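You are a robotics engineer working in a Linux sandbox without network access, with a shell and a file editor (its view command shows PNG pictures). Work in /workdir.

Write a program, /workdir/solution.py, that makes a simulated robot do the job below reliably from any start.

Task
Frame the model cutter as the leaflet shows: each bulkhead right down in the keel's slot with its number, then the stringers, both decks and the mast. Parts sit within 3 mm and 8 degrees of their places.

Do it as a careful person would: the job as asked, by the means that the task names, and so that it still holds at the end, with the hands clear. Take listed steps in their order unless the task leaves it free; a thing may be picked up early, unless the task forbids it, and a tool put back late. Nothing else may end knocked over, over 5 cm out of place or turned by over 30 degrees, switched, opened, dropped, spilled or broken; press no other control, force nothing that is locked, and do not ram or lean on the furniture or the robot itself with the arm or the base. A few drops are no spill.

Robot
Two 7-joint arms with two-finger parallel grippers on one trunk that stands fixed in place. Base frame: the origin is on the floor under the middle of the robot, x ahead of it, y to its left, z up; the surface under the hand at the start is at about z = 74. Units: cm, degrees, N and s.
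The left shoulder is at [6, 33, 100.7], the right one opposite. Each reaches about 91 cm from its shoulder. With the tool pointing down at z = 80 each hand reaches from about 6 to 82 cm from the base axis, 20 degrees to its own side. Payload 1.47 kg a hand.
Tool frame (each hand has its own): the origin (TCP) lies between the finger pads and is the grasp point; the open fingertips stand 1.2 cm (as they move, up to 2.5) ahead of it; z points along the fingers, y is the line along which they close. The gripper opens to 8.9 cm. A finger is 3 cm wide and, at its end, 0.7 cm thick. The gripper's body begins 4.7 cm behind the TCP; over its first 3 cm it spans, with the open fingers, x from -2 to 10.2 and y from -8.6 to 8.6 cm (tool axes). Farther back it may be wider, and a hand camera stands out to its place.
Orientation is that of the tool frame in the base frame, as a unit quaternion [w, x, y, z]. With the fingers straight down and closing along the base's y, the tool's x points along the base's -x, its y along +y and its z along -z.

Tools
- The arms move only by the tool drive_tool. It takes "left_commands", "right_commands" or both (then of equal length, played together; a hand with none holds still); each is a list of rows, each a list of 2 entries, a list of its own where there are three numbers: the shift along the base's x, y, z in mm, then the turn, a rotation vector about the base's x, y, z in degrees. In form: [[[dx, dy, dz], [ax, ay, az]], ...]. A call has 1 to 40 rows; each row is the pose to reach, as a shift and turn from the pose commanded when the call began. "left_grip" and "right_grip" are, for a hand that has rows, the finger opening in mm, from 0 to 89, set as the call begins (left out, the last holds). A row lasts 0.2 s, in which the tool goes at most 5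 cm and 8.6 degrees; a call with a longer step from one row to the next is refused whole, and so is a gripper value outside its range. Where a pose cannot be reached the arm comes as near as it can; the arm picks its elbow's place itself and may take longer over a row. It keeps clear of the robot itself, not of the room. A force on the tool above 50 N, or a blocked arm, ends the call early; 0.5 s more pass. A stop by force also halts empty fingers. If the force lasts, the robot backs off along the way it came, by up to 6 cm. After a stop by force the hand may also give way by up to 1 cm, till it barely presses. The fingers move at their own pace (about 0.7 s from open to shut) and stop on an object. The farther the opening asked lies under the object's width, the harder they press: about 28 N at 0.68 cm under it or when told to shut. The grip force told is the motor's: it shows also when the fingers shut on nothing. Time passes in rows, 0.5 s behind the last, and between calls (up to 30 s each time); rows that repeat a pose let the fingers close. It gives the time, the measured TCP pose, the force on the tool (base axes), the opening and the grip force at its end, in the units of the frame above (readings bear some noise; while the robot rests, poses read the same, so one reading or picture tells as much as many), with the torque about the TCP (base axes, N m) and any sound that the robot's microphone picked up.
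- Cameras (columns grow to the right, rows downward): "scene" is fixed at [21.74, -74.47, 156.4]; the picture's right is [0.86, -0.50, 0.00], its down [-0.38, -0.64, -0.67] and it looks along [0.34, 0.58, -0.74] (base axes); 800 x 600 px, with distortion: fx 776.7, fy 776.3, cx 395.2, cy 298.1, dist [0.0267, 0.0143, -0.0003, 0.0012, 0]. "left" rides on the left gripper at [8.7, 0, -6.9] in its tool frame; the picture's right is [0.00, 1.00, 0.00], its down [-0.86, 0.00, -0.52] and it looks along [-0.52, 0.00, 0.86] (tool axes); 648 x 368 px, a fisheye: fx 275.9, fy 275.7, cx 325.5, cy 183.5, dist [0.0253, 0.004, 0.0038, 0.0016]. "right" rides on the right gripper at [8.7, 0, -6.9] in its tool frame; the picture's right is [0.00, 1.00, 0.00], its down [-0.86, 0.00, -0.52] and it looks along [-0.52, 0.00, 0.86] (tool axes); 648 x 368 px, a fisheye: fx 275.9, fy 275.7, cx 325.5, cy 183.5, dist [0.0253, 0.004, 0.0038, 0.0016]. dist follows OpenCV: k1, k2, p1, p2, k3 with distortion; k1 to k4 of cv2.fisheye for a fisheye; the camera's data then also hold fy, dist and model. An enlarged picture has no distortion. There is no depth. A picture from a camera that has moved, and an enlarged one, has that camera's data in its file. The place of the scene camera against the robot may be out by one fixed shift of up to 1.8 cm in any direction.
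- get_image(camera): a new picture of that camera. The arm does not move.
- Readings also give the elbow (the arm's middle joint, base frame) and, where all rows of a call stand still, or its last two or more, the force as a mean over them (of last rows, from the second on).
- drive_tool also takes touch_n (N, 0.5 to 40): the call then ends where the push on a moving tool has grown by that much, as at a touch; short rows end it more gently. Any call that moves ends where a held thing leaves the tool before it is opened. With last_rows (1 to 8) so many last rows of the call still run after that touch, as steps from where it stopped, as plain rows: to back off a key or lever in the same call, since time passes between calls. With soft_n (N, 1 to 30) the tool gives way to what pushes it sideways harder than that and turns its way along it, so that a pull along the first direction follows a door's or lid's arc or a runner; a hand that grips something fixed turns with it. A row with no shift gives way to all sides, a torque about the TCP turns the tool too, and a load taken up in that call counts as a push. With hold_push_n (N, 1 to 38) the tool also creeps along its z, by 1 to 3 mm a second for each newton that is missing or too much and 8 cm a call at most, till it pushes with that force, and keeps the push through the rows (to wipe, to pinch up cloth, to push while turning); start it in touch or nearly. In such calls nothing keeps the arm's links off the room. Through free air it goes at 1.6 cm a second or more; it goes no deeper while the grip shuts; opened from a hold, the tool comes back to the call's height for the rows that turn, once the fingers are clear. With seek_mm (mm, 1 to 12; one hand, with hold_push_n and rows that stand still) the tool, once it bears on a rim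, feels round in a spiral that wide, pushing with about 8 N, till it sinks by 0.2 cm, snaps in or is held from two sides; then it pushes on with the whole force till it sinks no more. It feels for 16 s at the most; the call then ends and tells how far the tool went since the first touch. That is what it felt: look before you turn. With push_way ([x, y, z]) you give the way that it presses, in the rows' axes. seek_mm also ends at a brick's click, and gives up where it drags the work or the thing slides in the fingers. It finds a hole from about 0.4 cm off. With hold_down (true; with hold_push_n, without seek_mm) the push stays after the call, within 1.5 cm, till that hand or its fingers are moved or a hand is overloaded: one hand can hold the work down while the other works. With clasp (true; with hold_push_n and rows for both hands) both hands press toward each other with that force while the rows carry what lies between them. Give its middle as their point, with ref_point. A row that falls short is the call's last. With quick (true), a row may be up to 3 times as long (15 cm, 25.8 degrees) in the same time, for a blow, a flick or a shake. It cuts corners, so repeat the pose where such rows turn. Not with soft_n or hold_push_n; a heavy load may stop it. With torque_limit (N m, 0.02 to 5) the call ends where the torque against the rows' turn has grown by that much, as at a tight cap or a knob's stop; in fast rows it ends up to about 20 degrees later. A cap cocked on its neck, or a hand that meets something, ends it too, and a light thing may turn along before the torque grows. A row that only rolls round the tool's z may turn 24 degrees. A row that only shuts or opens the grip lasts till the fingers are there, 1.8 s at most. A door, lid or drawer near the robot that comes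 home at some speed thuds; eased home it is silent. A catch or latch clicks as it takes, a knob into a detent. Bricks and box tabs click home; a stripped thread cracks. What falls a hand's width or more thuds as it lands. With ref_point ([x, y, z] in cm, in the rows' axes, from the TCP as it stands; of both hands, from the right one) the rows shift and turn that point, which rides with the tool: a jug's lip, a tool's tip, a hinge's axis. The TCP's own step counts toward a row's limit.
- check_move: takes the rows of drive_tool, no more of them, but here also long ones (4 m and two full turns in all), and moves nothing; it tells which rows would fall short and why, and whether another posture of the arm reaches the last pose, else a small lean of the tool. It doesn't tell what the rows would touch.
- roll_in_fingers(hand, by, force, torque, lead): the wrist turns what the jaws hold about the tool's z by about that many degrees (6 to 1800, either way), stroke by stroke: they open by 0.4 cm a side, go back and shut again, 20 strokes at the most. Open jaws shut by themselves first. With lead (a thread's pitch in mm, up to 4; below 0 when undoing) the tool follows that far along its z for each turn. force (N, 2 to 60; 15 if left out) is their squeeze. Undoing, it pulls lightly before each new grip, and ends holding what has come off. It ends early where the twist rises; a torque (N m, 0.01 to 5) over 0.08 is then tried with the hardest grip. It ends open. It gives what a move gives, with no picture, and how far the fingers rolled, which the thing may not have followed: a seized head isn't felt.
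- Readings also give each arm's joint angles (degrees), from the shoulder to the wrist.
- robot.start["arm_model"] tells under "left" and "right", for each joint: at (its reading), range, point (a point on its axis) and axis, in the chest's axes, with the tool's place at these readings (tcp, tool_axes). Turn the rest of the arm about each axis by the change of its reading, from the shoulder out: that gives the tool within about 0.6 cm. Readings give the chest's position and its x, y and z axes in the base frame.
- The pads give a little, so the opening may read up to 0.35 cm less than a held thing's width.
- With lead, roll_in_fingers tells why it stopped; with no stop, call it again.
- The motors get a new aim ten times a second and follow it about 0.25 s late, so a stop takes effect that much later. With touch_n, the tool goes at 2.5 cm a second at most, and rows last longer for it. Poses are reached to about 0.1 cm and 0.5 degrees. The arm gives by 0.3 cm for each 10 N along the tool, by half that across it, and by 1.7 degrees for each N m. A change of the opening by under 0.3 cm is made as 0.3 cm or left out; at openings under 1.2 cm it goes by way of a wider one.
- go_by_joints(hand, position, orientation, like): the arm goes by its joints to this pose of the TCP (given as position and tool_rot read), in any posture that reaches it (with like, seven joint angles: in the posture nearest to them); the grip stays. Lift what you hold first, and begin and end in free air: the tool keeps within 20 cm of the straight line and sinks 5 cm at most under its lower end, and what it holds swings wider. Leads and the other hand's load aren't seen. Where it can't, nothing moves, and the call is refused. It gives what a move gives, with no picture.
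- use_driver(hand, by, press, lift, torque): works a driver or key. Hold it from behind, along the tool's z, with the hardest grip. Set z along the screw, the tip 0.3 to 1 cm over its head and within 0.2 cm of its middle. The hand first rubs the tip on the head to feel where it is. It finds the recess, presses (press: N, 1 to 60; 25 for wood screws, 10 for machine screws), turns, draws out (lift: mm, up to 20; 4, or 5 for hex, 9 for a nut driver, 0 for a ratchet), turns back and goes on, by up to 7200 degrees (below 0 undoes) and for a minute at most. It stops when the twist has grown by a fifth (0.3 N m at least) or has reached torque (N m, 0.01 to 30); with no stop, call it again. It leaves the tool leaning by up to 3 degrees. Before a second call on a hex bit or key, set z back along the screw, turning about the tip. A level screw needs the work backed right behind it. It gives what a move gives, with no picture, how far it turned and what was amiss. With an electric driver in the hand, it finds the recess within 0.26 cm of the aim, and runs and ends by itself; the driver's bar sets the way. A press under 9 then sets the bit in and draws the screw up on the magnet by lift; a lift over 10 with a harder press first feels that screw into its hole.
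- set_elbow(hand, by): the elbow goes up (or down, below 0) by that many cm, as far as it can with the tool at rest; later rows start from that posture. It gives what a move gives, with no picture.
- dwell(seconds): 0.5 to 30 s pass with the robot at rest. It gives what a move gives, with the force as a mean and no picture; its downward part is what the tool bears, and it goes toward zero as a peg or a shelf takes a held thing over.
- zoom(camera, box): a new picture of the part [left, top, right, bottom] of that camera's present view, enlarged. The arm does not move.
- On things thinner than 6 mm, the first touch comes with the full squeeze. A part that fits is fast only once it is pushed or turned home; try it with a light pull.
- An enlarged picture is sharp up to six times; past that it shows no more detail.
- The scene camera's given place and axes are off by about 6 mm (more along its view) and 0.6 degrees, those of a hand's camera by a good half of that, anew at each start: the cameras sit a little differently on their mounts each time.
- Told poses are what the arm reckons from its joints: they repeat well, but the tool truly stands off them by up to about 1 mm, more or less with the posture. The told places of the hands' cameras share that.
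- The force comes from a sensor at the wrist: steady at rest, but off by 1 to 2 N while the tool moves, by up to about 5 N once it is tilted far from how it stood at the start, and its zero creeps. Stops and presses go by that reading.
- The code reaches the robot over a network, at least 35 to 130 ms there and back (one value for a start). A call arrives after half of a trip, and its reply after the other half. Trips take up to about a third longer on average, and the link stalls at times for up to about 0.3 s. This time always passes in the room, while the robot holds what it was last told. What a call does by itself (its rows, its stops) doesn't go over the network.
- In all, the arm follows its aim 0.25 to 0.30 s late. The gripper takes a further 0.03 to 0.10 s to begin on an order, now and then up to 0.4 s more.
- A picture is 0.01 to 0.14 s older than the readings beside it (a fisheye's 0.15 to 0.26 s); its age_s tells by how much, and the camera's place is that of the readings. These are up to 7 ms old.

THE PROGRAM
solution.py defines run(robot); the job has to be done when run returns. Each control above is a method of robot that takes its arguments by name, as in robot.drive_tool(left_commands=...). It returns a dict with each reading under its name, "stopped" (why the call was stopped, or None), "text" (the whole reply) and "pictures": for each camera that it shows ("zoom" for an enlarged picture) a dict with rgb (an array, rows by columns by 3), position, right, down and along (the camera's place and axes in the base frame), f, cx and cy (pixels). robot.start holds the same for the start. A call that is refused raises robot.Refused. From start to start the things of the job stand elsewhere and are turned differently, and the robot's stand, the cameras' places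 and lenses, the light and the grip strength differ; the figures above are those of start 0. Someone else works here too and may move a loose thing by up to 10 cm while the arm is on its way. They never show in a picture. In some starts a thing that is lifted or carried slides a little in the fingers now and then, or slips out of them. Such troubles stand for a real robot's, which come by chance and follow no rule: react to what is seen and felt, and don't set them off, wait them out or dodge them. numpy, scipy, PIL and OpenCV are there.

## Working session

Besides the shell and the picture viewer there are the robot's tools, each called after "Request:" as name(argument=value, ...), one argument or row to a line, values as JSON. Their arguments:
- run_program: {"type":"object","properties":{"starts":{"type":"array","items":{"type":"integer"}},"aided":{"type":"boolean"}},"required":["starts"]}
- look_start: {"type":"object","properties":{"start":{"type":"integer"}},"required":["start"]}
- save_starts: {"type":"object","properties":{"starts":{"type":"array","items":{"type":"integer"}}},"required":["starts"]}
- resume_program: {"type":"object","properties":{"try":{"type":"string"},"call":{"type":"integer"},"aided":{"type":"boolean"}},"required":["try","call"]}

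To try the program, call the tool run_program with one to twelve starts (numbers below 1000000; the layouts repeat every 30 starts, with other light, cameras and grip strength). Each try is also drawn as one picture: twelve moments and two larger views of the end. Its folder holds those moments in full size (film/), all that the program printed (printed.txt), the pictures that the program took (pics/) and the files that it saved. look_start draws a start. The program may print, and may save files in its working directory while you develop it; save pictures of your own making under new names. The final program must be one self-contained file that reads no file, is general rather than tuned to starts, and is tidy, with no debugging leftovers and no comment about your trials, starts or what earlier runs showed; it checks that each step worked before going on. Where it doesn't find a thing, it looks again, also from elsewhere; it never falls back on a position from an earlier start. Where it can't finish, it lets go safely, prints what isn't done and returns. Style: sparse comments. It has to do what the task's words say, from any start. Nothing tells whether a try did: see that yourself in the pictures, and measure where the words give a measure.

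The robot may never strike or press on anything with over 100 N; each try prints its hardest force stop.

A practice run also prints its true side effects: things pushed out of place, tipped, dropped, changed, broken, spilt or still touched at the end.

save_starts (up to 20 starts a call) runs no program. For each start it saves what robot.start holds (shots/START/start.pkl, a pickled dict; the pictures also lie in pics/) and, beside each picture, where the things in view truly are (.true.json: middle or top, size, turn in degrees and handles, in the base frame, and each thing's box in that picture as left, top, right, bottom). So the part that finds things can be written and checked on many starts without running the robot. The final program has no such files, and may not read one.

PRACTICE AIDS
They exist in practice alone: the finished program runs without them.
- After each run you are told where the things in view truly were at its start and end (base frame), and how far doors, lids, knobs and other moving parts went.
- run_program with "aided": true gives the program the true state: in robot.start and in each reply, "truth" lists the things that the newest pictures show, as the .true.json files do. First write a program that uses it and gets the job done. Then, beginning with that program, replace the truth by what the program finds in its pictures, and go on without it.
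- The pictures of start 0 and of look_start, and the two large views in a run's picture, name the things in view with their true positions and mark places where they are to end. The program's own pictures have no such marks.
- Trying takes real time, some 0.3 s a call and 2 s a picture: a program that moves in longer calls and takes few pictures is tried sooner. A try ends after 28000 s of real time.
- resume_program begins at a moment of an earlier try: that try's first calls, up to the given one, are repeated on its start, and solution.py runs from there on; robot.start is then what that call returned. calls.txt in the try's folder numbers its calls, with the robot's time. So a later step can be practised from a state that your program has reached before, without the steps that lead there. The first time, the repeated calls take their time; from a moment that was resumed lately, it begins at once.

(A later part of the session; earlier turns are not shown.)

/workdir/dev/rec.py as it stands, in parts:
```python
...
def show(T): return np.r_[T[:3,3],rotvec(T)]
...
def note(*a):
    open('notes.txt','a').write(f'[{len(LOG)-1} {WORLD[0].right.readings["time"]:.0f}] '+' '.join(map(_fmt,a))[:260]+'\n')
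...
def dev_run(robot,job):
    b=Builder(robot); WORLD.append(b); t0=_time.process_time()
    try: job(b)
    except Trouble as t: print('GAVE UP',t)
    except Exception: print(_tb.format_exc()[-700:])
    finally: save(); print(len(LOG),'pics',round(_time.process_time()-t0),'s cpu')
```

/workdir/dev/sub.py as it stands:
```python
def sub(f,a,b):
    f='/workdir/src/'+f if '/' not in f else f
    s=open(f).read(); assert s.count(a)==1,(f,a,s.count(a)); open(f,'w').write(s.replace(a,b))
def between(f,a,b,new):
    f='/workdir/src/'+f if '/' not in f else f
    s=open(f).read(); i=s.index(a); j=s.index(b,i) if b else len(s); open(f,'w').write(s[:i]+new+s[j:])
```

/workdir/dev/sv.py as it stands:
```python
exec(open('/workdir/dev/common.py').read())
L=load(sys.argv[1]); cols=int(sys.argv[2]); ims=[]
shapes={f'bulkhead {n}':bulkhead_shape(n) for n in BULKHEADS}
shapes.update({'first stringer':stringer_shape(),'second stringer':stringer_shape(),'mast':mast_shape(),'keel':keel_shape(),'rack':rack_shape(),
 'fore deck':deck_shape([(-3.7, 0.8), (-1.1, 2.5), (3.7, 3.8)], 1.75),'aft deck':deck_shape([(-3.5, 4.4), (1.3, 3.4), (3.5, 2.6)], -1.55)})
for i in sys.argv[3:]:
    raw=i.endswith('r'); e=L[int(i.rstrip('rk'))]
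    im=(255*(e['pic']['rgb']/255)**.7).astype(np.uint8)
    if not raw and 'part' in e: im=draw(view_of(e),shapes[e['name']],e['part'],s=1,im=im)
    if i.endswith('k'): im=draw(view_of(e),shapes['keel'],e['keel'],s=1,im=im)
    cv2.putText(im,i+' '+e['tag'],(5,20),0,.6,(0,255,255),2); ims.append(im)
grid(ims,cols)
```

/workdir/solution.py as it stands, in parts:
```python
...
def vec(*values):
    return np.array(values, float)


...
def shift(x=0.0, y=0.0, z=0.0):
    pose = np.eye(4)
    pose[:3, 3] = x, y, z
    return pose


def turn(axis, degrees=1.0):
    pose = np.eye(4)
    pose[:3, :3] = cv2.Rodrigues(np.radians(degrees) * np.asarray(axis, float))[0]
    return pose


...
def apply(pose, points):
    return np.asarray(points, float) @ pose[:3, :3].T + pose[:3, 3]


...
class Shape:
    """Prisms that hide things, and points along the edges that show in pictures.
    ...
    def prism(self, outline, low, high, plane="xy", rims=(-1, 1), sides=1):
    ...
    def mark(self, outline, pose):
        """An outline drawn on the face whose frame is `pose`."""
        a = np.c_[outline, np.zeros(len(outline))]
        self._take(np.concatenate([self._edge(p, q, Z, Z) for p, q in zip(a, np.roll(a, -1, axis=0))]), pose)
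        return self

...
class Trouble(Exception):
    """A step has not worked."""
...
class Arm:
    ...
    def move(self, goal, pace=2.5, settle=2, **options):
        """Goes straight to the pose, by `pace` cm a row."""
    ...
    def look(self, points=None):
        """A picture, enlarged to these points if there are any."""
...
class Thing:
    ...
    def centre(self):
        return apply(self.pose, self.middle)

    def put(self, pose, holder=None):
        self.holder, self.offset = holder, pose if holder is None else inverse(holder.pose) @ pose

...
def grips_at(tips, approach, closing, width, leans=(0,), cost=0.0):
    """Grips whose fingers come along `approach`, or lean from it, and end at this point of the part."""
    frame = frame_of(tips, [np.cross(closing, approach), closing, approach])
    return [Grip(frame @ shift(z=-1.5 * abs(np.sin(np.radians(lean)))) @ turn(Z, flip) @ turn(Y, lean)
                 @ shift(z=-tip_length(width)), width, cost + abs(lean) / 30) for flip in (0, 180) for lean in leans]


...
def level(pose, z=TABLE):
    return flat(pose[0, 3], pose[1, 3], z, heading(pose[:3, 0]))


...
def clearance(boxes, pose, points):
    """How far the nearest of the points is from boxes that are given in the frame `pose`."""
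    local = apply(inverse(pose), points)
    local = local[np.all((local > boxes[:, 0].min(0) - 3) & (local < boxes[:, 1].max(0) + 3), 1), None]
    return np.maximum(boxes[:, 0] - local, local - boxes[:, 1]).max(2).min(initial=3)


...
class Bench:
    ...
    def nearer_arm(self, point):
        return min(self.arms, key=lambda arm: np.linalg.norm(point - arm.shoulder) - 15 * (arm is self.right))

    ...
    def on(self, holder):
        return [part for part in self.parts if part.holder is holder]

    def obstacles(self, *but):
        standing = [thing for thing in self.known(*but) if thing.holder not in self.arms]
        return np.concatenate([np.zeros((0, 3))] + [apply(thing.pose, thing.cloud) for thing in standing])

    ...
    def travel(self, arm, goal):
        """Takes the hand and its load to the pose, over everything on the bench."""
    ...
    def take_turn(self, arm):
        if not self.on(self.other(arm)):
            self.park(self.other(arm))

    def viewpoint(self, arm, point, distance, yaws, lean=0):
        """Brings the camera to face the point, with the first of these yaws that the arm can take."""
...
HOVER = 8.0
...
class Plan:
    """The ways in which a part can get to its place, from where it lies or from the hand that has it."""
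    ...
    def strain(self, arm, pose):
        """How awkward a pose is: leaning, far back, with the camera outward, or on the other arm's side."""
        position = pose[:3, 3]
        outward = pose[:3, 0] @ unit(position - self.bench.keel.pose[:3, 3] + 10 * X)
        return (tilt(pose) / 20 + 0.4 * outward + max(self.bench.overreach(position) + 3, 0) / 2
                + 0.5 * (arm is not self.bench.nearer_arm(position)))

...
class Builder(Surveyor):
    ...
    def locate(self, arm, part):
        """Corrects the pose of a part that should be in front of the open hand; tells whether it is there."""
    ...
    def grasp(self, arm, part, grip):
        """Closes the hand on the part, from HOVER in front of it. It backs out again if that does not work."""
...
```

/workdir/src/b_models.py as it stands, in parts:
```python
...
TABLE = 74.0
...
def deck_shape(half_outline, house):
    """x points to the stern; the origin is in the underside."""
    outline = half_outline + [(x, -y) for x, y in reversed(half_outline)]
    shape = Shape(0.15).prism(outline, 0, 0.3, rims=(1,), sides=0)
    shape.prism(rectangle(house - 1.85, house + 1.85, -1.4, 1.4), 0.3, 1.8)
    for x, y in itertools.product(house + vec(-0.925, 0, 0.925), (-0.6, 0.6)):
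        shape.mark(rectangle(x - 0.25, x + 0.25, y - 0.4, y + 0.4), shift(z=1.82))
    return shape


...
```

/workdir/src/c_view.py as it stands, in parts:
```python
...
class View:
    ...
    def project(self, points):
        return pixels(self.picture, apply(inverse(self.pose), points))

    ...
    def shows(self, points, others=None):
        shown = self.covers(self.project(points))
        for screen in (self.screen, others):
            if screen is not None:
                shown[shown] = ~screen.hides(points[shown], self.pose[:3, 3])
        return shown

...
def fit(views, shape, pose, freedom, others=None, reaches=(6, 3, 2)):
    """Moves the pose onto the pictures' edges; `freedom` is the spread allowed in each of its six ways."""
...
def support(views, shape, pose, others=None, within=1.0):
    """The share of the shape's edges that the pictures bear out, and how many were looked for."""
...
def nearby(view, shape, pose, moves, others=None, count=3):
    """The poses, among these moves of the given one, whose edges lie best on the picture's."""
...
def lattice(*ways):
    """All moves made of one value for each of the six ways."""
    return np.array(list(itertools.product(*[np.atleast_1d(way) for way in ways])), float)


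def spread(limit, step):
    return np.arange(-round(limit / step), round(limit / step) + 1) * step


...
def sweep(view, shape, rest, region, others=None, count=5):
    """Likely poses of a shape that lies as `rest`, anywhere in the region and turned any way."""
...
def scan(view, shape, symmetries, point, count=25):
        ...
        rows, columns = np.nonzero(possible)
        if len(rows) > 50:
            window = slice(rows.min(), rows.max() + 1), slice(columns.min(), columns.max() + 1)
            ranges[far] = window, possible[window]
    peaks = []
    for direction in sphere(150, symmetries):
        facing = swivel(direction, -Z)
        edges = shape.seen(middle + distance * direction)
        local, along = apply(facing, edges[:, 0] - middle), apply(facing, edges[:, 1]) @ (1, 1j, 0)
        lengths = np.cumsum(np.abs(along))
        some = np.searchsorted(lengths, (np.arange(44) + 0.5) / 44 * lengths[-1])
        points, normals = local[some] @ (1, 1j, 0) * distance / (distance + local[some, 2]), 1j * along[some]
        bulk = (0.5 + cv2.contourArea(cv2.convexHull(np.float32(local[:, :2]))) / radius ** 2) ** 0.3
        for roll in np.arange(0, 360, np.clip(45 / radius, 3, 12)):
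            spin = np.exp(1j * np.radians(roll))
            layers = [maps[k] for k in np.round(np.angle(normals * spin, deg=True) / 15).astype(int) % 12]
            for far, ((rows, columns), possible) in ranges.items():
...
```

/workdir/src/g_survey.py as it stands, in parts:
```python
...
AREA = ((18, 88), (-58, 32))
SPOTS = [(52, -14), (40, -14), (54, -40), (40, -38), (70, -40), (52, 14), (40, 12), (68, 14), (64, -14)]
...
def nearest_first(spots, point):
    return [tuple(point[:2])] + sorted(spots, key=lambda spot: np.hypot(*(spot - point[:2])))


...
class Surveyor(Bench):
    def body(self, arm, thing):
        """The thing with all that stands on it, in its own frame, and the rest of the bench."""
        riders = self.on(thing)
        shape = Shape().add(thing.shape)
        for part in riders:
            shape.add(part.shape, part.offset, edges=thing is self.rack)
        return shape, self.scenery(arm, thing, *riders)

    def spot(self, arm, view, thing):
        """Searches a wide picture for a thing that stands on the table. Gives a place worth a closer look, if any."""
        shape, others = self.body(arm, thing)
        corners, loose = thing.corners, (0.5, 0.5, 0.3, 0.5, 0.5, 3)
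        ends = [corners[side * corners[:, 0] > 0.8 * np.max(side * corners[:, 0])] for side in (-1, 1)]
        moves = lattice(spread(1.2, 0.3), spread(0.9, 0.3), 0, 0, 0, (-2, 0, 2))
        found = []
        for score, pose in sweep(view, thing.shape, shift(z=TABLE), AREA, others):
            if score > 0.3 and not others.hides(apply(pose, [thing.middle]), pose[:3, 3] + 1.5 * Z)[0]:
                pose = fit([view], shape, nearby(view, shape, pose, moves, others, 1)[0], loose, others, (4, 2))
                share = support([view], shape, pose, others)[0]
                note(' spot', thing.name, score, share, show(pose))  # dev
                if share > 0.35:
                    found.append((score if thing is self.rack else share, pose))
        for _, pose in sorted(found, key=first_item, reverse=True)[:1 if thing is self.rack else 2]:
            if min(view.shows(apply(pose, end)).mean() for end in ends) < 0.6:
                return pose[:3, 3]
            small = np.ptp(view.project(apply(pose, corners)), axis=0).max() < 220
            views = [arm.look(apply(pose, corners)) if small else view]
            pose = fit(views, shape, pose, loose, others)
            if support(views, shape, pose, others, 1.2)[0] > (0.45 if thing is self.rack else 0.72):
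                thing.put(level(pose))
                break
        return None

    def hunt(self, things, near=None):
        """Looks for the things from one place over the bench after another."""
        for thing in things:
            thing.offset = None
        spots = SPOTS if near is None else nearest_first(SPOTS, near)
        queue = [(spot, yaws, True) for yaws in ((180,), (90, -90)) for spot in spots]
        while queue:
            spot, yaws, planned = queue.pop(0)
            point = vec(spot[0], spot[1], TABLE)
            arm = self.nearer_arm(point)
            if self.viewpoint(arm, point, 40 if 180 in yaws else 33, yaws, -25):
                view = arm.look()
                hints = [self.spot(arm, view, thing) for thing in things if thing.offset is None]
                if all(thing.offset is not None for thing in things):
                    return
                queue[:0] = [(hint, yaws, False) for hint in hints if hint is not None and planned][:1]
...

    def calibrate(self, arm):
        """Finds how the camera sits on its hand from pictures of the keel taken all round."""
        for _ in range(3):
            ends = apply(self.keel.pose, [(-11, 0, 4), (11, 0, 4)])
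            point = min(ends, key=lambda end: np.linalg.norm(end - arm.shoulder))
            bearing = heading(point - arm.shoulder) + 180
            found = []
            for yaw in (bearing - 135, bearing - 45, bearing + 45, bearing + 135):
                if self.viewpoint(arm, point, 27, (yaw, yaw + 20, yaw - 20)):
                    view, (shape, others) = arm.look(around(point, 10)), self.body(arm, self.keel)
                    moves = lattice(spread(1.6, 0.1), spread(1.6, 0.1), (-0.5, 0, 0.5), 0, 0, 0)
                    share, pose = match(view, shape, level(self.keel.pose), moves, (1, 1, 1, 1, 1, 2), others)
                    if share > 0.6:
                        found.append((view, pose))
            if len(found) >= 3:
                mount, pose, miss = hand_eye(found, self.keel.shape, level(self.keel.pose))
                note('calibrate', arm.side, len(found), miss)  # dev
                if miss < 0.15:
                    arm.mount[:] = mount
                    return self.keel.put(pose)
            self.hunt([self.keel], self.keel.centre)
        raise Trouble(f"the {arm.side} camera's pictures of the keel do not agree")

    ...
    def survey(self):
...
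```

Request:
run_program(
  starts=[4,7,3,22],
)

```text
start 4: the program ran to its end; ended at 626 s after 302 calls; force stops 0; side effects: none; picture: runs/018_start4/film.png
truly, at the start (base frame, cm): cutter keel middle [57.0, -16.6, 78.6], turned -87.0 degrees; number one bulkhead middle [30.3, -15.2, 77.6], turned -87.0 degrees; number two bulkhead middle [39.9, -14.6, 78.1], turned -87.0 degrees; number three bulkhead middle [34.4, -3.1, 78.0], turned -87.0 degrees; number four bulkhead middle [35.8, -26.7, 78.0], turned -87.0 degrees; number five bulkhead middle [40.5, -26.4, 78.0], turned -87.0 degrees; number six bulkhead middle [29.6, -3.4, 78.0], turned -87.0 degrees; number seven bulkhead middle [39.2, -2.8, 77.9], turned -87.0 degrees; number eight bulkhead middle [31.0, -26.9, 78.1], turned -87.0 degrees; number nine bulkhead middle [35.1, -14.9, 77.5], turned -87.0 degrees; stringer middle [68.0, 9.5, 74.7], turned 12.0 degrees; stringer middle [62.5, -43.0, 74.7], turned -179.0 degrees; pointed fore deck middle [43.9, 13.6, 74.9], turned 89.0 degrees; blunt aft deck middle [36.2, -45.4, 74.9], turned 126.0 degrees; wooden mast middle [41.0, -33.6, 82.3], turned 93.0 degrees; mast middle [44.4, 24.8, 80.5], turned -90.0 degrees
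truly, at the end (base frame, cm): cutter keel middle [57.0, -16.6, 78.6], turned -87.0 degrees; number one bulkhead middle [56.3, -0.6, 80.4], turned -176.0 degrees; number two bulkhead middle [56.5, -4.6, 80.4], turned -177.0 degrees; number three bulkhead middle [56.7, -8.6, 80.0], turned -177.0 degrees; number four bulkhead middle [56.8, -12.6, 80.0], turned 3.0 degrees; number five bulkhead middle [57.0, -16.6, 80.0], turned 3.0 degrees; number six bulkhead middle [57.2, -20.6, 80.0], turned 3.0 degrees; number seven bulkhead middle [57.4, -24.6, 80.0], turned 3.0 degrees; number eight bulkhead middle [57.6, -28.6, 80.5], turned -177.0 degrees; number nine bulkhead middle [57.8, -32.6, 80.4], turned 2.0 degrees; stringer middle [68.0, 9.5, 74.7], turned 12.0 degrees; stringer middle [62.5, -43.0, 74.7], turned -179.0 degrees; pointed fore deck middle [43.9, 13.6, 74.9], turned 89.0 degrees; blunt aft deck middle [36.2, -45.4, 74.9], turned 126.0 degrees; wooden mast middle [40.9, -33.6, 82.3], turned 93.0 degrees; funnel middle [36.3, 47.7, 76.7], turned 90.0 degrees
no hand can take the first stringer
no hand can take the first stringer
no hand can take the first stringer
no hand can take the second stringer
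no hand can take the second stringer
no hand can take the second stringer
no hand can take the first stringer
no hand can take the first stringer
no hand can take the first stringer
no hand can take the second stringer
no hand can take the second stringer
no hand can take the second stringer
no hand can take the first stringer
no hand can take the first stringer
no hand can take the first stringer
no hand can take the second stringer
no hand can take the second stringer
no hand can take the second stringer
no hand can take the first stringer
no hand can take the first stringer
no hand can take the first stringer
no hand can take the second stringer
no hand can take the second stringer
no hand can take the second stringer
giving up: a part cannot be fitted
not done: first stringer, second stringer, fore deck, aft deck, mast
63 pics 77 s cpu

start 7: the program ran to its end; ended at 887 s after 457 calls; force stops 0; side effects: none; picture: runs/018_start7/film.png
truly, at the start (base frame, cm): cutter keel middle [57.8, -21.6, 78.6], turned -90.0 degrees; number one bulkhead middle [34.8, -20.8, 77.6], turned -91.0 degrees; number two bulkhead middle [44.4, -21.0, 78.1], turned -91.0 degrees; number three bulkhead middle [39.9, -9.1, 78.0], turned -91.0 degrees; number four bulkhead middle [39.4, -32.7, 78.0], turned -91.0 degrees; number five bulkhead middle [44.2, -32.8, 78.0], turned -91.0 degrees; number six bulkhead middle [35.1, -9.0, 78.0], turned -91.0 degrees; number seven bulkhead middle [44.7, -9.2, 77.9], turned -91.0 degrees; number eight bulkhead middle [34.6, -32.6, 78.1], turned -91.0 degrees; number nine bulkhead middle [39.6, -20.9, 77.5], turned -91.0 degrees; stringer middle [53.2, 11.3, 74.7], turned 169.0 degrees; stringer middle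 [63.9, -47.1, 74.7], turned 9.0 degrees; pointed fore deck middle [35.3, 4.6, 74.9], turned 28.0 degrees; blunt aft deck middle [37.6, -52.3, 74.9], turned -82.0 degrees; wooden mast middle [44.0, -40.0, 82.3], turned 89.0 degrees; mast middle [44.4, 19.8, 80.5], turned -90.0 degrees
truly, at the end (base frame, cm): cutter keel middle [57.9, -21.6, 78.6], turned -90.0 degrees; number one bulkhead middle [58.0, -5.7, 80.4], turned 180.0 degrees; number two bulkhead middle [58.0, -9.7, 80.4], turned 180.0 degrees; number three bulkhead middle [57.9, -13.6, 80.0], turned 180.0 degrees; number four bulkhead middle [57.9, -17.6, 80.0], turned 0.0 degrees; number five bulkhead middle [57.9, -21.6, 80.0], turned 0.0 degrees; number six bulkhead middle [57.8, -25.6, 80.0], turned 0.0 degrees; number seven bulkhead middle [57.8, -29.6, 80.0], turned 0.0 degrees; number eight bulkhead middle [57.8, -33.6, 80.5], turned 180.0 degrees; number nine bulkhead middle [57.7, -37.6, 80.4], turned 0.0 degrees; stringer middle [55.1, -21.5, 83.2], turned 90.0 degrees; stringer middle [60.7, -21.7, 83.2], turned 90.0 degrees; pointed fore deck middle [58.0, -6.7, 84.1], turned -90.0 degrees; blunt aft deck middle [57.8, -36.3, 84.1], turned -90.0 degrees; wooden mast middle [57.8, -19.6, 88.5], turned 176.0 degrees; funnel middle [36.3, 42.7, 76.7], turned 90.0 degrees
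the cutter is framed
105 pics 108 s cpu

start 3: the program ran to its end; ended at 877 s after 432 calls; force stops 0; side effects: none; picture: runs/018_start3/film.png
truly, at the start (base frame, cm): cutter keel middle [63.9, -22.2, 78.6], turned -90.0 degrees; number one bulkhead middle [38.2, -19.5, 77.6], turned -79.0 degrees; number two bulkhead middle [47.6, -17.5, 78.1], turned -79.0 degrees; number three bulkhead middle [40.5, -6.9, 78.0], turned -79.0 degrees; number four bulkhead middle [45.2, -30.1, 78.0], turned -79.0 degrees; number five bulkhead middle [49.9, -29.1, 78.0], turned -79.0 degrees; number six bulkhead middle [35.8, -7.9, 78.0], turned -79.0 degrees; number seven bulkhead middle [45.2, -6.0, 77.9], turned -79.0 degrees; number eight bulkhead middle [40.5, -31.0, 78.1], turned -79.0 degrees; number nine bulkhead middle [42.9, -18.5, 77.5], turned -79.0 degrees; stringer middle [73.2, 6.6, 74.7], turned 164.0 degrees; stringer middle [55.9, -49.4, 74.7], turned -161.0 degrees; pointed fore deck middle [49.4, 7.4, 74.9], turned 111.0 degrees; blunt aft deck middle [40.5, -46.1, 74.9], turned 176.0 degrees; wooden mast middle [51.4, -36.2, 82.3], turned 101.0 degrees; mast middle [49.4, 19.8, 80.5], turned -90.0 degrees
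truly, at the end (base frame, cm): cutter keel middle [63.9, -22.2, 78.6], turned -90.0 degrees; number one bulkhead middle [63.9, -6.2, 80.4], turned 180.0 degrees; number two bulkhead middle [63.9, -10.2, 80.4], turned 180.0 degrees; number three bulkhead middle [63.9, -14.2, 80.0], turned 180.0 degrees; number four bulkhead middle [63.9, -18.2, 80.0], turned 0.0 degrees; number five bulkhead middle [63.9, -22.2, 80.0], turned -180.0 degrees; number six bulkhead middle [63.9, -26.2, 80.0], turned 0.0 degrees; number seven bulkhead middle [63.9, -30.2, 80.0], turned 0.0 degrees; number eight bulkhead middle [63.9, -34.2, 80.5], turned 180.0 degrees; number nine bulkhead middle [63.9, -38.2, 80.4], turned 0.0 degrees; stringer middle [66.7, -22.1, 83.2], turned 90.0 degrees; stringer middle [61.1, -22.2, 83.2], turned -90.0 degrees; pointed fore deck middle [54.4, 10.5, 74.9], turned 114.0 degrees; blunt aft deck middle [40.5, -46.1, 74.9], turned 176.0 degrees; wooden mast middle [51.2, -36.2, 82.3], turned 101.0 degrees; mast middle [49.4, 19.8, 80.5], turned -90.0 degrees
the right arm did not get to its goal: stopped in row 4 (right hand): the held thing left the tool; the commanded pose is now the measured one
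the right arm did not get to its goal: stopped in row 4 (right hand): the held thing left the tool; the commanded pose is now the measured one
the fore deck is not as it was
n search
    for _, pose in recognise(views, part.shape, part.symmetries, point, others)[:1]:
                   ~~~~~~~~~^^^^^^^^^^^^^^^^^^^^^^^^^^^^^^^^^^^^^^^^^^^^^^^^^^^
  File "solution.py", line 709, in recognise
    poses = [fit([view], shape, pose, loose, None, (12, 6, 3)) for pose in scan(view, shape, symmetries, point)]
                                                                           ~~~~^^^^^^^^^^^^^^^^^^^^^^^^^^^^^^^^
  File "solution.py", line 674, in scan
    some = np.searchsorted(lengths, (np.arange(44) + 0.5) / 44 * lengths[-1])
                                                                 ~~~~~~~^^^^
IndexError: index -1 is out of bounds for axis 0 with size 0

93 pics 110 s cpu

start 22: the program ran to its end; ended at 665 s after 323 calls; force stops 0; side effects: none; picture: runs/018_start22/film.png
truly, at the start (base frame, cm): cutter keel middle [66.3, -21.4, 78.6], turned -86.0 degrees; number one bulkhead middle [42.9, -16.4, 77.6], turned -94.0 degrees; number two bulkhead middle [52.5, -17.1, 78.1], turned -94.0 degrees; number three bulkhead middle [48.5, -5.0, 78.0], turned -94.0 degrees; number four bulkhead middle [46.8, -28.5, 78.0], turned -94.0 degrees; number five bulkhead middle [51.6, -28.9, 78.0], turned -94.0 degrees; number six bulkhead middle [43.7, -4.6, 78.0], turned -94.0 degrees; number seven bulkhead middle [53.3, -5.3, 77.9], turned -94.0 degrees; number eight bulkhead middle [42.0, -28.2, 78.1], turned -94.0 degrees; number nine bulkhead middle [47.7, -16.7, 77.5], turned -94.0 degrees; stringer middle [71.1, 12.8, 74.7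], turned 136.0 degrees; stringer middle [68.9, -48.4, 74.7], turned 173.0 degrees; pointed fore deck middle [52.2, 8.7, 74.9], turned -42.0 degrees; blunt aft deck middle [39.6, -44.7, 74.9], turned -161.0 degrees; wooden mast middle [51.1, -36.0, 82.3], turned 86.0 degrees; mast middle [54.4, 19.8, 80.5], turned -90.0 degrees
truly, at the end (base frame, cm): cutter keel middle [66.3, -21.4, 78.6], turned -86.0 degrees; number one bulkhead middle [65.1, -5.5, 80.4], turned -176.0 degrees; number two bulkhead middle [65.4, -9.5, 80.4], turned -176.0 degrees; number three bulkhead middle [65.7, -13.4, 80.0], turned -176.0 degrees; number four bulkhead middle [66.0, -17.4, 80.0], turned -176.0 degrees; number five bulkhead middle [66.3, -21.4, 80.0], turned -176.0 degrees; number six bulkhead middle [66.6, -25.4, 80.0], turned 4.0 degrees; number seven bulkhead middle [66.9, -29.4, 80.0], turned 4.0 degrees; number eight bulkhead middle [67.2, -33.4, 80.5], turned -176.0 degrees; number nine bulkhead middle [67.5, -37.4, 80.4], turned 4.0 degrees; stringer middle [71.1, 12.8, 74.7], turned 136.0 degrees; stringer middle [68.9, -48.4, 74.7], turned 173.0 degrees; pointed fore deck middle [52.2, 8.7, 74.9], turned -42.0 degrees; blunt aft deck middle [39.6, -44.7, 74.9], turned -161.0 degrees; wooden mast middle [51.0, -36.0, 82.3], turned 86.0 degrees; funnel middle [46.3, 42.7, 76.7], turned 90.0 degrees
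the bulkhead 1 is not as it was
no hand can take the first stringer
no hand can take the first stringer
no hand can take the first stringer
no hand can take the second stringer
no hand can take the second stringer
no hand can take the second stringer
no hand can take the first stringer
no hand can take the first stringer
no hand can take the first stringer
no hand can take the second stringer
no hand can take the second stringer
no hand can take the second stringer
no hand can take the first stringer
no hand can take the first stringer
no hand can take the first stringer
no hand can take the second stringer
no hand can take the second stringer
no hand can take the second stringer
no hand can take the first stringer
no hand can take the first stringer
no hand can take the first stringer
no hand can take the second stringer
no hand can take the second stringer
no hand can take the second stringer
giving up: a part cannot be fitted
not done: first stringer, second stringer, fore deck, aft deck, mast
71 pics 95 s cpu
```

```bash
cd /workdir; grep -v ' spot' runs/018_start3/notes.txt | cut -c1-150 | awk 'NR<32 || NR>110'; grep ' spot' runs/018_start4/notes.txt | cut -c1-150; grep -B4 -A12 "not as it" runs/018_start22/notes.txt | cut -c1-150
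```

```text
[4 40] calibrate left 4 0.02
[8 65] calibrate right 4 0.03
[12 88] rack [0.9 0.91 0.89 0.92 0.94 0.85 0.88 0.9 0.9] [6 3 7 1 9 2 8 4 5] 0.93
[20 108] PICK bulkhead 1 right 0.00 0.50 [0 0 -0.89 180 -0 -0] 0.00
[21 114] locate bulkhead 1 0.74 [-0.06 0.06 0.01 -0 -0.01 0.16]
[21 114]   rack 0.72 [-0.09 0.03 0.02 -0.06 -0.02 0.51]
[21 123] grasp None 0.50 0.48 [0.02 -0.01 -0.11 0.16 0.03 0.08] [-0.5 0 0.3]
[22 135] held bulkhead 1 0.97 [-0 -0.04 -0.04 -0.08 0.06 -0.02]
[22 135]   keel 0.97 [0.11 0.15 -0 -0.1 -0.02 -0.03]
[23 138] held bulkhead 1 0.97 [-0.01 -0.04 -0.04 -0.1 0.04 -0.02]
[23 138]   keel 0.96 [-0.01 0 0.01 0.03 0.01 -0.04]
[23 146]   push [0 0] 1.35 [0.02 -0.01 1.36 0.01 0.03 -0.11] [0 0.1 -0.1] False
[23 155]   press [-0 0.06 0.1 -0 -0.18 0.13]
[24 158] SEATED bulkhead 1 0.98 [-0 0.01 0.02 -0 -0.07 -0.28]
[24 158] PICK bulkhead 2 right 0.00 0.50 [0 0 -0.89 180 -0 -0] 0.00
[25 168] locate bulkhead 2 0.90 [-0.02 0.05 0 -0.01 -0.04 0.09]
[25 168]   rack 0.62 [0.02 0.02 -0 -0.05 -0.02 0.54]
[25 177] grasp None 0.50 0.52 [0 -0.04 -0.1 0 -0.12 0.08] [-0.1 0 0.2]
[26 189] held bulkhead 2 0.99 [-0.02 -0.05 -0.03 -0 0.23 -0.04]
[26 189]   keel 0.95 [-0.03 -0.04 -0 -0.03 0.01 0.04]
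[27 192] held bulkhead 2 1.00 [-0.02 -0.05 -0.03 -0.01 0.23 -0.05]
[27 192]   keel 0.96 [0.02 0.03 0.01 0.02 -0 -0.01]
[27 200]   push [0 0] 1.35 [-0.03 0.02 1.37 -0.12 -0.38 -0.23] [0 0.1 0.2] False
[27 209]   press [-0.05 0.03 -0.11 -0.1 0.03 0.16]
[28 212] SEATED bulkhead 2 0.96 [-0.01 0 0.01 -0.03 -0.01 0.03]
[28 212] PICK bulkhead 3 right 0.00 0.50 [0 0 -0.89 180 -0 -0] 0.00
[29 223] locate bulkhead 3 0.83 [-0.05 0.01 0 0 -0.02 -0.03]
[29 223]   rack 0.80 [-0.04 0 0.02 -0.01 -0.05 -0.02]
[29 232] grasp None 0.50 0.48 [0.02 0 -0.13 -0.09 0.09 0.09] [0.1 0.2 0.1]
[30 245] held bulkhead 3 0.85 [-0.02 -0.05 -0.03 -0.02 0.14 -0.07]
[30 245]   keel 0.94 [-0.02 -0.05 0 -0.01 0.01 0.04]
[61 590] SEATED bulkhead 6 0.89 [0.02 -0 0.01 0.03 0.06 0.06]
[62 594] SEATED bulkhead 7 0.85 [0 0.01 0 0.03 -0 0.03]
[62 594] SEATED bulkhead 8 0.86 [-0.01 0 0.01 -0 -0.01 -0.1]
[62 594] SEATED bulkhead 9 0.88 [0.02 -0.02 0.02 0.02 0.03 0.22]
[62 594] PICK first stringer right 2.40 0.80 [6.52 0 2.88 -0 -168 -0] 12.00
[63 604] locate first stringer 0.92 [-0.06 -0.15 -0 0 0 0.18]
[63 613] grasp None 0.80 0.80 [0.01 -0.03 -0.1 -0.09 -0.03 -0.32] [-0.2 0.3 0.5]
[63 617] TROUBLE the right arm did not get to its goal: stopped in row 4 (right hand): the held thing left the tool; the commanded pose is now the mea
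[66 634] recognised first stringer (0.91 606) [72.62 6.33 73.96 0.12 -0.64 164.83]
[69 662] confirmed (0.98 552) [72.61 6.34 73.97 0.07 -0.64 164.82]
[69 662] PICK first stringer right 2.40 0.80 [6.52 0 2.88 -0 -168 -0] 12.00
[70 670] locate first stringer 0.96 [0.01 -0.05 -0 0 0 0.19]
[70 679] grasp None 0.80 0.80 [0.02 -0.03 -0.06 0.09 0.19 -0.25] [0 0.6 0.6]
[70 684] TROUBLE the right arm did not get to its goal: stopped in row 4 (right hand): the held thing left the tool; the commanded pose is now the mea
[73 699] recognised first stringer (0.99 606) [71.74 5.84 73.97 0.27 0.18 -14.68]
[76 732] confirmed (0.98 616) [71.75 5.84 73.97 0.51 0.02 -14.7]
[76 732] PICK first stringer right 1.07 0.80 [-2.52 0 2.88 0 168 0] 12.00
[77 738] locate first stringer 0.76 [0.05 -0.01 -0 -0 0.06 0.01]
[77 747] grasp None 0.80 0.80 [-0.02 -0.02 -0.09 -0.09 -0.13 0.04] [-0.1 0.4 0.6]
[78 755] held first stringer 0.91 [-0.05 -0.05 -0.01 -0.03 -0.02 -0.15]
[78 755]   keel 0.89 [0.11 0.1 -0.03 0 -0.03 -0.08]
[78 761] viewpoint the left arm did not get to its goal: None
[80 764] measure first stringer 0.89 0.73 [-0.03 0.21 0 0.03 -0.02 -0.15] (0.84 108) (0.65 181) [-0.05 -0.04 -0.04 -0.03 0.07 -0.19]
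[81 778] held first stringer 0.85 [-0 0 0.02 0.02 -0.12 0.04]
[81 778]   keel 0.89 [-0.01 -0.01 -0 -0.01 0.01 -0.02]
[82 782] held first stringer 0.91 [-0 0.01 0.04 0 -0.19 0.01]
[82 782]   keel 0.87 [-0.01 0.01 0 -0.01 -0 0.04]
[82 787]   push [0 0] 0.00 [-0 0.11 -0.11 0.12 -0.06 -0.11] [0.2 0.7 6.9] False
[83 794] SEATED first stringer 0.84 [0.02 0.11 -0.19 -0.04 0.04 -0.18]
[83 794] PICK second stringer right 0.67 0.80 [-2 0 2.63 180 0 0] 0.00
[84 800] locate second stringer 0.98 [-0.12 0.27 0 0 0.04 0.05]
[84 808] grasp None 0.80 0.80 [0.03 -0.04 -0.1 0.04 -0.27 0] [-0.1 0.2 0.8]
[85 816] held second stringer 0.92 [-0.05 -0.06 0.13 -0.01 0.15 -0.05]
[85 816]   keel 0.95 [-0.03 -0.05 -0 -0 0.02 0.01]
[86 820] held second stringer 0.77 [0 -0.06 0 -0.01 -0.05 -0.05]
[86 820]   keel 0.88 [-0.03 0.03 0.02 0.03 0.01 0.02]
[86 825]   push [0 0] 0.00 [0 0 -0.05 -0.04 -0.08 0.03] [0 0.2 0.9] True
[87 830] SEATED second stringer 0.83 [0 -0.05 -0 0.12 -0.06 -0.01]
[88 835] SEATED first stringer 0.99 [-0.05 0.04 -0.04 0.31 -0.09 -0.11]
[88 835] SEATED second stringer 0.82 [-0.02 -0.06 -0.01 -0.07 0 0.02]
[88 835] PICK fore deck right 0.00 2.80 [1.75 0 2.93 0 180 0] 0.00
[89 846] locate fore deck 0.99 [0.01 -0.17 -0 0.1 0.03 0.09]
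[89 854] grasp None 2.80 0.00 [-0.03 0.01 -0.11 -0.07 -0.13 0.21] [0 0.3 0.8]
[89 859] TROUBLE the fore deck is not as it was
[0 18]  spot keel 0.5527842 0.85 [57.07 -16.08 73.69 0.02 -0.18 -87.29]
[0 18]  spot keel 0.420653 0.59 [57.06 -16.11 73.72 -0.09 -0.04 92.72]
[9 71]  spot rack 0.5361467 0.57 [35.9 -18.52 73.9 -0.01 0.04 93.24]
[9 71]  spot rack 0.52097154 0.57 [35.37 -9.01 73.91 0 0.02 -86.74]
[9 71]  spot rack 0.5046395 0.18 [43.25 31.52 73.98 -0.06 0.06 92.87]
[9 71]  spot rack 0.46626362 0.20 [48.63 14.16 74.02 0.03 0.01 -0.95]
[9 71]  spot rack 0.45649984 0.11 [71.08 26.24 74 0 0.02 85.98]
[10 74]  spot rack 0.616062 0.58 [35.68 -14.94 73.91 0.14 -0.02 -86.58]
[10 74]  spot rack 0.5415299 0.20 [47.67 13.83 74.06 0.07 -0.02 1.21]
[10 74]  spot rack 0.51284015 0.11 [38.84 27.2 73.95 -0.05 0.04 86.2]
[10 74]  spot rack 0.48874703 0.37 [35.27 -12.94 74.19 -0.03 0.07 92.09]
[10 74]  spot rack 0.46264684 0.18 [21.86 26.37 74.14 -0.1 0.09 -89.93]
[14 99]  spot first stringer 0.84597194 0.88 [67.93 9.45 74.03 0.02 -0.01 11.85]
[14 99]  spot first stringer 0.8367609 0.89 [67.93 9.45 74.04 0 0.03 -168.12]
[14 99]  spot first stringer 0.76054 0.95 [62.56 -42.93 74.08 -0.02 -0.02 1.76]
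[14 99]  spot first stringer 0.75787336 0.95 [62.56 -42.93 74.08 0.05 -0.04 -178.2]
[14 99]  spot first stringer 0.5876989 0.31 [42.53 23.33 73.9 0.01 0.02 -87.82]
[15 99]  spot second stringer 0.84597194 0.88 [67.93 9.45 74.03 0.02 -0.01 11.85]
[15 99]  spot second stringer 0.8367609 0.89 [67.93 9.45 74.04 0 0.03 -168.12]
[15 99]  spot second stringer 0.76054 0.95 [62.56 -42.93 74.08 -0.02 -0.02 1.76]
[15 99]  spot second stringer 0.75787336 0.95 [62.56 -42.93 74.08 0.05 -0.04 -178.2]
[15 99]  spot second stringer 0.5876989 0.31 [42.53 23.33 73.9 0.01 0.02 -87.82]
[16 99]  spot fore deck 0.37081778 0.64 [43.95 13.49 74.03 -0.01 0.01 88.12]
[17 112]  spot fore deck 0.5269209 0.86 [43.96 13.66 74.05 -0.01 0.03 88.62]
[17 112]  spot fore deck 0.35180244 0.29 [47.67 25.65 73.98 0 0.01 -1.7]
[17 112]  spot fore deck 0.33225316 0.57 [44.02 17.17 73.99 -0.02 -0.02 -89.96]
[17 112]  spot fore deck 0.30411065 0.25 [48.32 26.29 74.02 0.01 0 -98.32]
[17 112]  spot fore deck 0.3020915 0.22 [47.89 23.76 74.01 -0 0.01 90.42]
[19 123]  spot aft deck 0.35352296 0.67 [36.33 -45.29 74.14 -0.02 0.03 126.6]
[17 103]  spot aft deck 0.34169656 0.42 [42.7 -43.51 73.99 -0 0.01 20.52]
[18 103] PICK bulkhead 1 right 0.00 0.50 [0 0 -0.89 180 -0 -0] 0.00
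[19 111] locate bulkhead 1 0.45 [-0.82 -0.05 0 -0 0 0.35]
[19 111]   rack 0.80 [0.09 -0.03 0.02 0.04 0 -0.38]
[19 111] TROUBLE the bulkhead 1 is not as it was
[22 129] recognised bulkhead 1 (0.86 325) [42.85 -16.37 80.38 0.07 -0.17 85.63]
[25 164] confirmed (0.86 348) [42.86 -16.35 80.38 -0.01 -0.27 85.67]
[25 164] PICK bulkhead 1 right 0.00 0.50 [0 0 -0.89 0 -180 0] 0.00
[26 170] locate bulkhead 1 0.91 [-0.03 0 0.01 -0 -0.03 -0.09]
[26 179] grasp None 0.50 0.52 [0 0.02 -0.07 0.08 0.05 -0.04] [0.2 -0.1 0.2]
[27 191] held bulkhead 1 0.92 [-0.01 0.02 -0.01 0.01 0.12 0.01]
[27 191]   keel 0.96 [0.01 -0.14 -0.01 -0.06 -0.01 -0.05]
[29 196] measure bulkhead 1 0.96 0.97 [0.04 0.05 -0.04 -0.02 0.04 0.27] (0.91 86) (0.96 149) [0 0.02 -0 -0.02 0.13 -0.05]
[30 207] held bulkhead 1 0.92 [-0.01 -0 -0 0.01 0.01 0]
[30 207]   keel 0.97 [-0.01 0.02 0.02 -0 0 -0.01]
[31 210] held bulkhead 1 0.97 [-0.01 0 -0 0.05 0.04 -0.02]
[31 210]   keel 0.96 [0.01 -0.02 0.01 -0.01 0.01 -0.06]
```

```bash
cd /workdir; python - <<'EOF'
exec(open('/workdir/dev/sub.py').read())
sub('b_models.py','''    shape = Shape(0.15).prism(outline, 0, 0.3, rims=(1,), sides=0)
''','''    shape = Shape(0.15).prism(outline, 0, 0.3, rims=(1,), sides=0).mark(outline, turn(X, 180))
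''')
sub('c_view.py','''        local, along = apply(facing, edges[:, 0] - middle)''','''        if len(edges) < 20:
            continue
        local, along = apply(facing, edges[:, 0] - middle)''')
between('g_survey.py','    def spot(self','    def calibrate','''    def spot(self, arm, view, thing):
        """Searches a wide picture for a thing that stands on the table.

        Gives whether it was found and, if not, perhaps a place worth a closer look.
        """
        shape, others = self.body(arm, thing)
        corners, loose = thing.corners, (0.5, 0.5, 0.3, 0.5, 0.5, 3)
        ends = [corners[side * corners[:, 0] > 0.8 * np.max(side * corners[:, 0])] for side in (-1, 1)]
        moves = lattice(spread(1.2, 0.3), spread(0.9, 0.3), 0, 0, 0, (-2, 0, 2))
        taken, found = self.obstacles(thing, *self.on(thing)), []
        for score, pose in sweep(view, thing.shape, shift(z=TABLE), AREA, others):
            if score > 0.3 and clearance(np.array([[thing.middle] * 2]), pose, taken) > 0.8:
                if self.on(thing) and pose[:3, 0] @ thing.pose[:3, 0] < 0:
                    pose = pose @ turn(Z, 180)
                pose = fit([view], shape, nearby(view, shape, pose, moves, others, 1)[0], loose, others, (4, 2))
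                share = support([view], shape, pose, others)[0]
                note(' spot', thing.name, score, share, show(pose))  # dev
                if share > 0.35:
                    found.append((score if thing is self.rack else share, pose))
        for _, pose in sorted(found, key=first_item, reverse=True)[:1 if thing is self.rack else 2]:
            if min(view.shows(apply(pose, end)).mean() for end in ends) < 0.6:
                return False, pose[:3, 3]
            small = np.ptp(view.project(apply(pose, corners)), axis=0).max() < 220
            views = [arm.look(apply(pose, corners)) if small else view]
            pose = fit(views, shape, pose, loose, others)
            if support(views, shape, pose, others, 1.2)[0] > (0.45 if thing is self.rack else 0.72):
                thing.put(level(pose))
                return True, None
        return False, None

    def hunt(self, things, near=None):
        """Looks for the things from one place over the bench after another."""
        spots = SPOTS if near is None else nearest_first(SPOTS, near)
        queue = [(spot, yaws, True) for yaws in ((180,), (90, -90)) for spot in spots]
        while queue:
            spot, yaws, planned = queue.pop(0)
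            point = vec(spot[0], spot[1], TABLE)
            arm = self.nearer_arm(point)
            if self.viewpoint(arm, point, 40 if 180 in yaws else 33, yaws, -25):
                view = arm.look()
                results = [self.spot(arm, view, thing) for thing in things]
                things = [thing for thing, (found, _) in zip(things, results) if not found]
                if not things:
                    return
                queue[:0] = [(hint, yaws, False) for _, hint in results if hint is not None and planned][:1]
        raise Trouble("cannot find the " + " and the ".join(thing.name for thing in things))

''')
EOF
cat > dev/e10.py <<'EOF'
def run(robot):
    def job(b):
        b.survey()
        part=min(b.stringers,key=lambda p:p.centre[1]); arm=b.right; b.take_turn(arm)
        def tell(tag):
            arm.look(apply(part.pose,part.corners))
            T=[t for t in arm.readings['truth'] if t['name']=='stringer']
            t=min(T,key=lambda t:np.linalg.norm(np.array(t['centre'])-part.centre)) if T else None
            print(tag,t and (np.array(t['centre'])-part.centre,t['tilt']),round(arm.opening,2),arm.readings['right_finger_force'])
        for x,lean in ((2,0),(6,0),(4,12),(6,12)):
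            x*=-np.sign(part.pose[0,0])
            grip=min(grips_at((x,0,0.15),-Z,Y,0.8,(lean,-lean)),key=lambda g:Plan(b,part).strain(arm,part.pose@g.tool))
            b.travel(arm,part.pose@grip.tool@shift(z=-HOVER)); arm.grip(8.9)
            b.locate(arm,part); print(x,lean,b.grasp(arm,part,grip)); low=arm.aim
            for up in (2,5,8):
                s=arm.move(shift(z=up)@low,pace=.7); tell((up,s))
            arm.move(low,pace=.7,touch_n=5); arm.grip(2.5); part.put(level(part.pose)); arm.move(shift(z=8)@low)
    dev_run(robot,job)
EOF
cat src/*.py dev/rec.py dev/e10.py > solution.py; python dev/sv.py 018_start22 3 19 26 19r
```

```text
(no output)
```

Request:
run_program(
  starts=[3],
  aided=true,
)

```text
start 3: the program ran to its end; ended at 219 s after 131 calls; force stops 0; side effects: none; picture: runs/019_start3/film.png
truly, at the start (base frame, cm): cutter keel middle [63.9, -22.2, 78.6], turned -90.0 degrees; number one bulkhead middle [38.2, -19.5, 77.6], turned -79.0 degrees; number two bulkhead middle [47.6, -17.5, 78.1], turned -79.0 degrees; number three bulkhead middle [40.5, -6.9, 78.0], turned -79.0 degrees; number four bulkhead middle [45.2, -30.1, 78.0], turned -79.0 degrees; number five bulkhead middle [49.9, -29.1, 78.0], turned -79.0 degrees; number six bulkhead middle [35.8, -7.9, 78.0], turned -79.0 degrees; number seven bulkhead middle [45.2, -6.0, 77.9], turned -79.0 degrees; number eight bulkhead middle [40.5, -31.0, 78.1], turned -79.0 degrees; number nine bulkhead middle [42.9, -18.5, 77.5], turned -79.0 degrees; stringer middle [73.2, 6.6, 74.7], turned 164.0 degrees; stringer middle [55.9, -49.4, 74.7], turned -161.0 degrees; pointed fore deck middle [49.4, 7.4, 74.9], turned 111.0 degrees; blunt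 aft deck middle [40.5, -46.1, 74.9], turned 176.0 degrees; wooden mast middle [51.4, -36.2, 82.3], turned 101.0 degrees; mast middle [49.4, 19.8, 80.5], turned -90.0 degrees
truly, at the end (base frame, cm): cutter keel middle [63.9, -22.2, 78.6], turned -90.0 degrees; number one bulkhead middle [38.2, -19.5, 77.6], turned -79.0 degrees; number two bulkhead middle [47.6, -17.5, 78.1], turned -79.0 degrees; number three bulkhead middle [40.5, -6.9, 78.0], turned -79.0 degrees; number four bulkhead middle [45.2, -30.1, 78.0], turned -79.0 degrees; number five bulkhead middle [49.9, -29.1, 78.0], turned -79.0 degrees; number six bulkhead middle [35.8, -7.9, 78.0], turned -79.0 degrees; number seven bulkhead middle [45.2, -6.0, 77.9], turned -79.0 degrees; number eight bulkhead middle [40.5, -31.0, 78.1], turned -79.0 degrees; number nine bulkhead middle [42.9, -18.5, 77.5], turned -79.0 degrees; stringer middle [73.2, 6.6, 74.7], turned 164.0 degrees; stringer middle [55.6, -49.2, 74.7], turned -160.0 degrees; pointed fore deck middle [49.4, 7.4, 74.9], turned 111.0 degrees; blunt aft deck middle [40.5, -46.1, 74.9], turned 176.0 degrees; wooden mast middle [51.4, -36.2, 82.3], turned 101.0 degrees; funnel middle [41.3, 42.7, 76.7], turned 90.0 degrees
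-2.0 0 True
(2, None) (array([ 0.08, -0.17, -0.05]), 0) 0.8 27.8
(5, None) (array([ 0.01, -0.07, -0.04]), 0) 0.8 28.6
(8, None) (array([-0.  , -0.1 , -0.04]), 0) 0.8 27.7
-6.0 0 True
(2, None) (array([ 0.12, -0.07, -0.06]), 0) 0.8 27.9
(5, None) (array([ 0.12, -0.07,  0.03]), 0) 0.8 28.1
(8, None) (array([ 0.14, -0.06, -0.04]), 0) 0.8 28.0
-4.0 12 True
(2, None) (array([ 0.03, -0.1 , -0.04]), 0) 0.8 28.0
(5, None) (array([ 0.02, -0.09,  0.03]), 0) 0.8 27.7
(8, None) (array([ 0.04, -0.13,  0.06]), 0) 0.8 28.1
-6.0 12 True
(2, None) (array([ 0.05, -0.16, -0.  ]), 0) 0.8 28.0
(5, None) (array([ 0.05, -0.14, -0.04]), 0) 0.8 27.6
(8, None) (array([ 0.05, -0.15, -0.  ]), 0) 0.8 28.3
42 pics 27 s cpu
```

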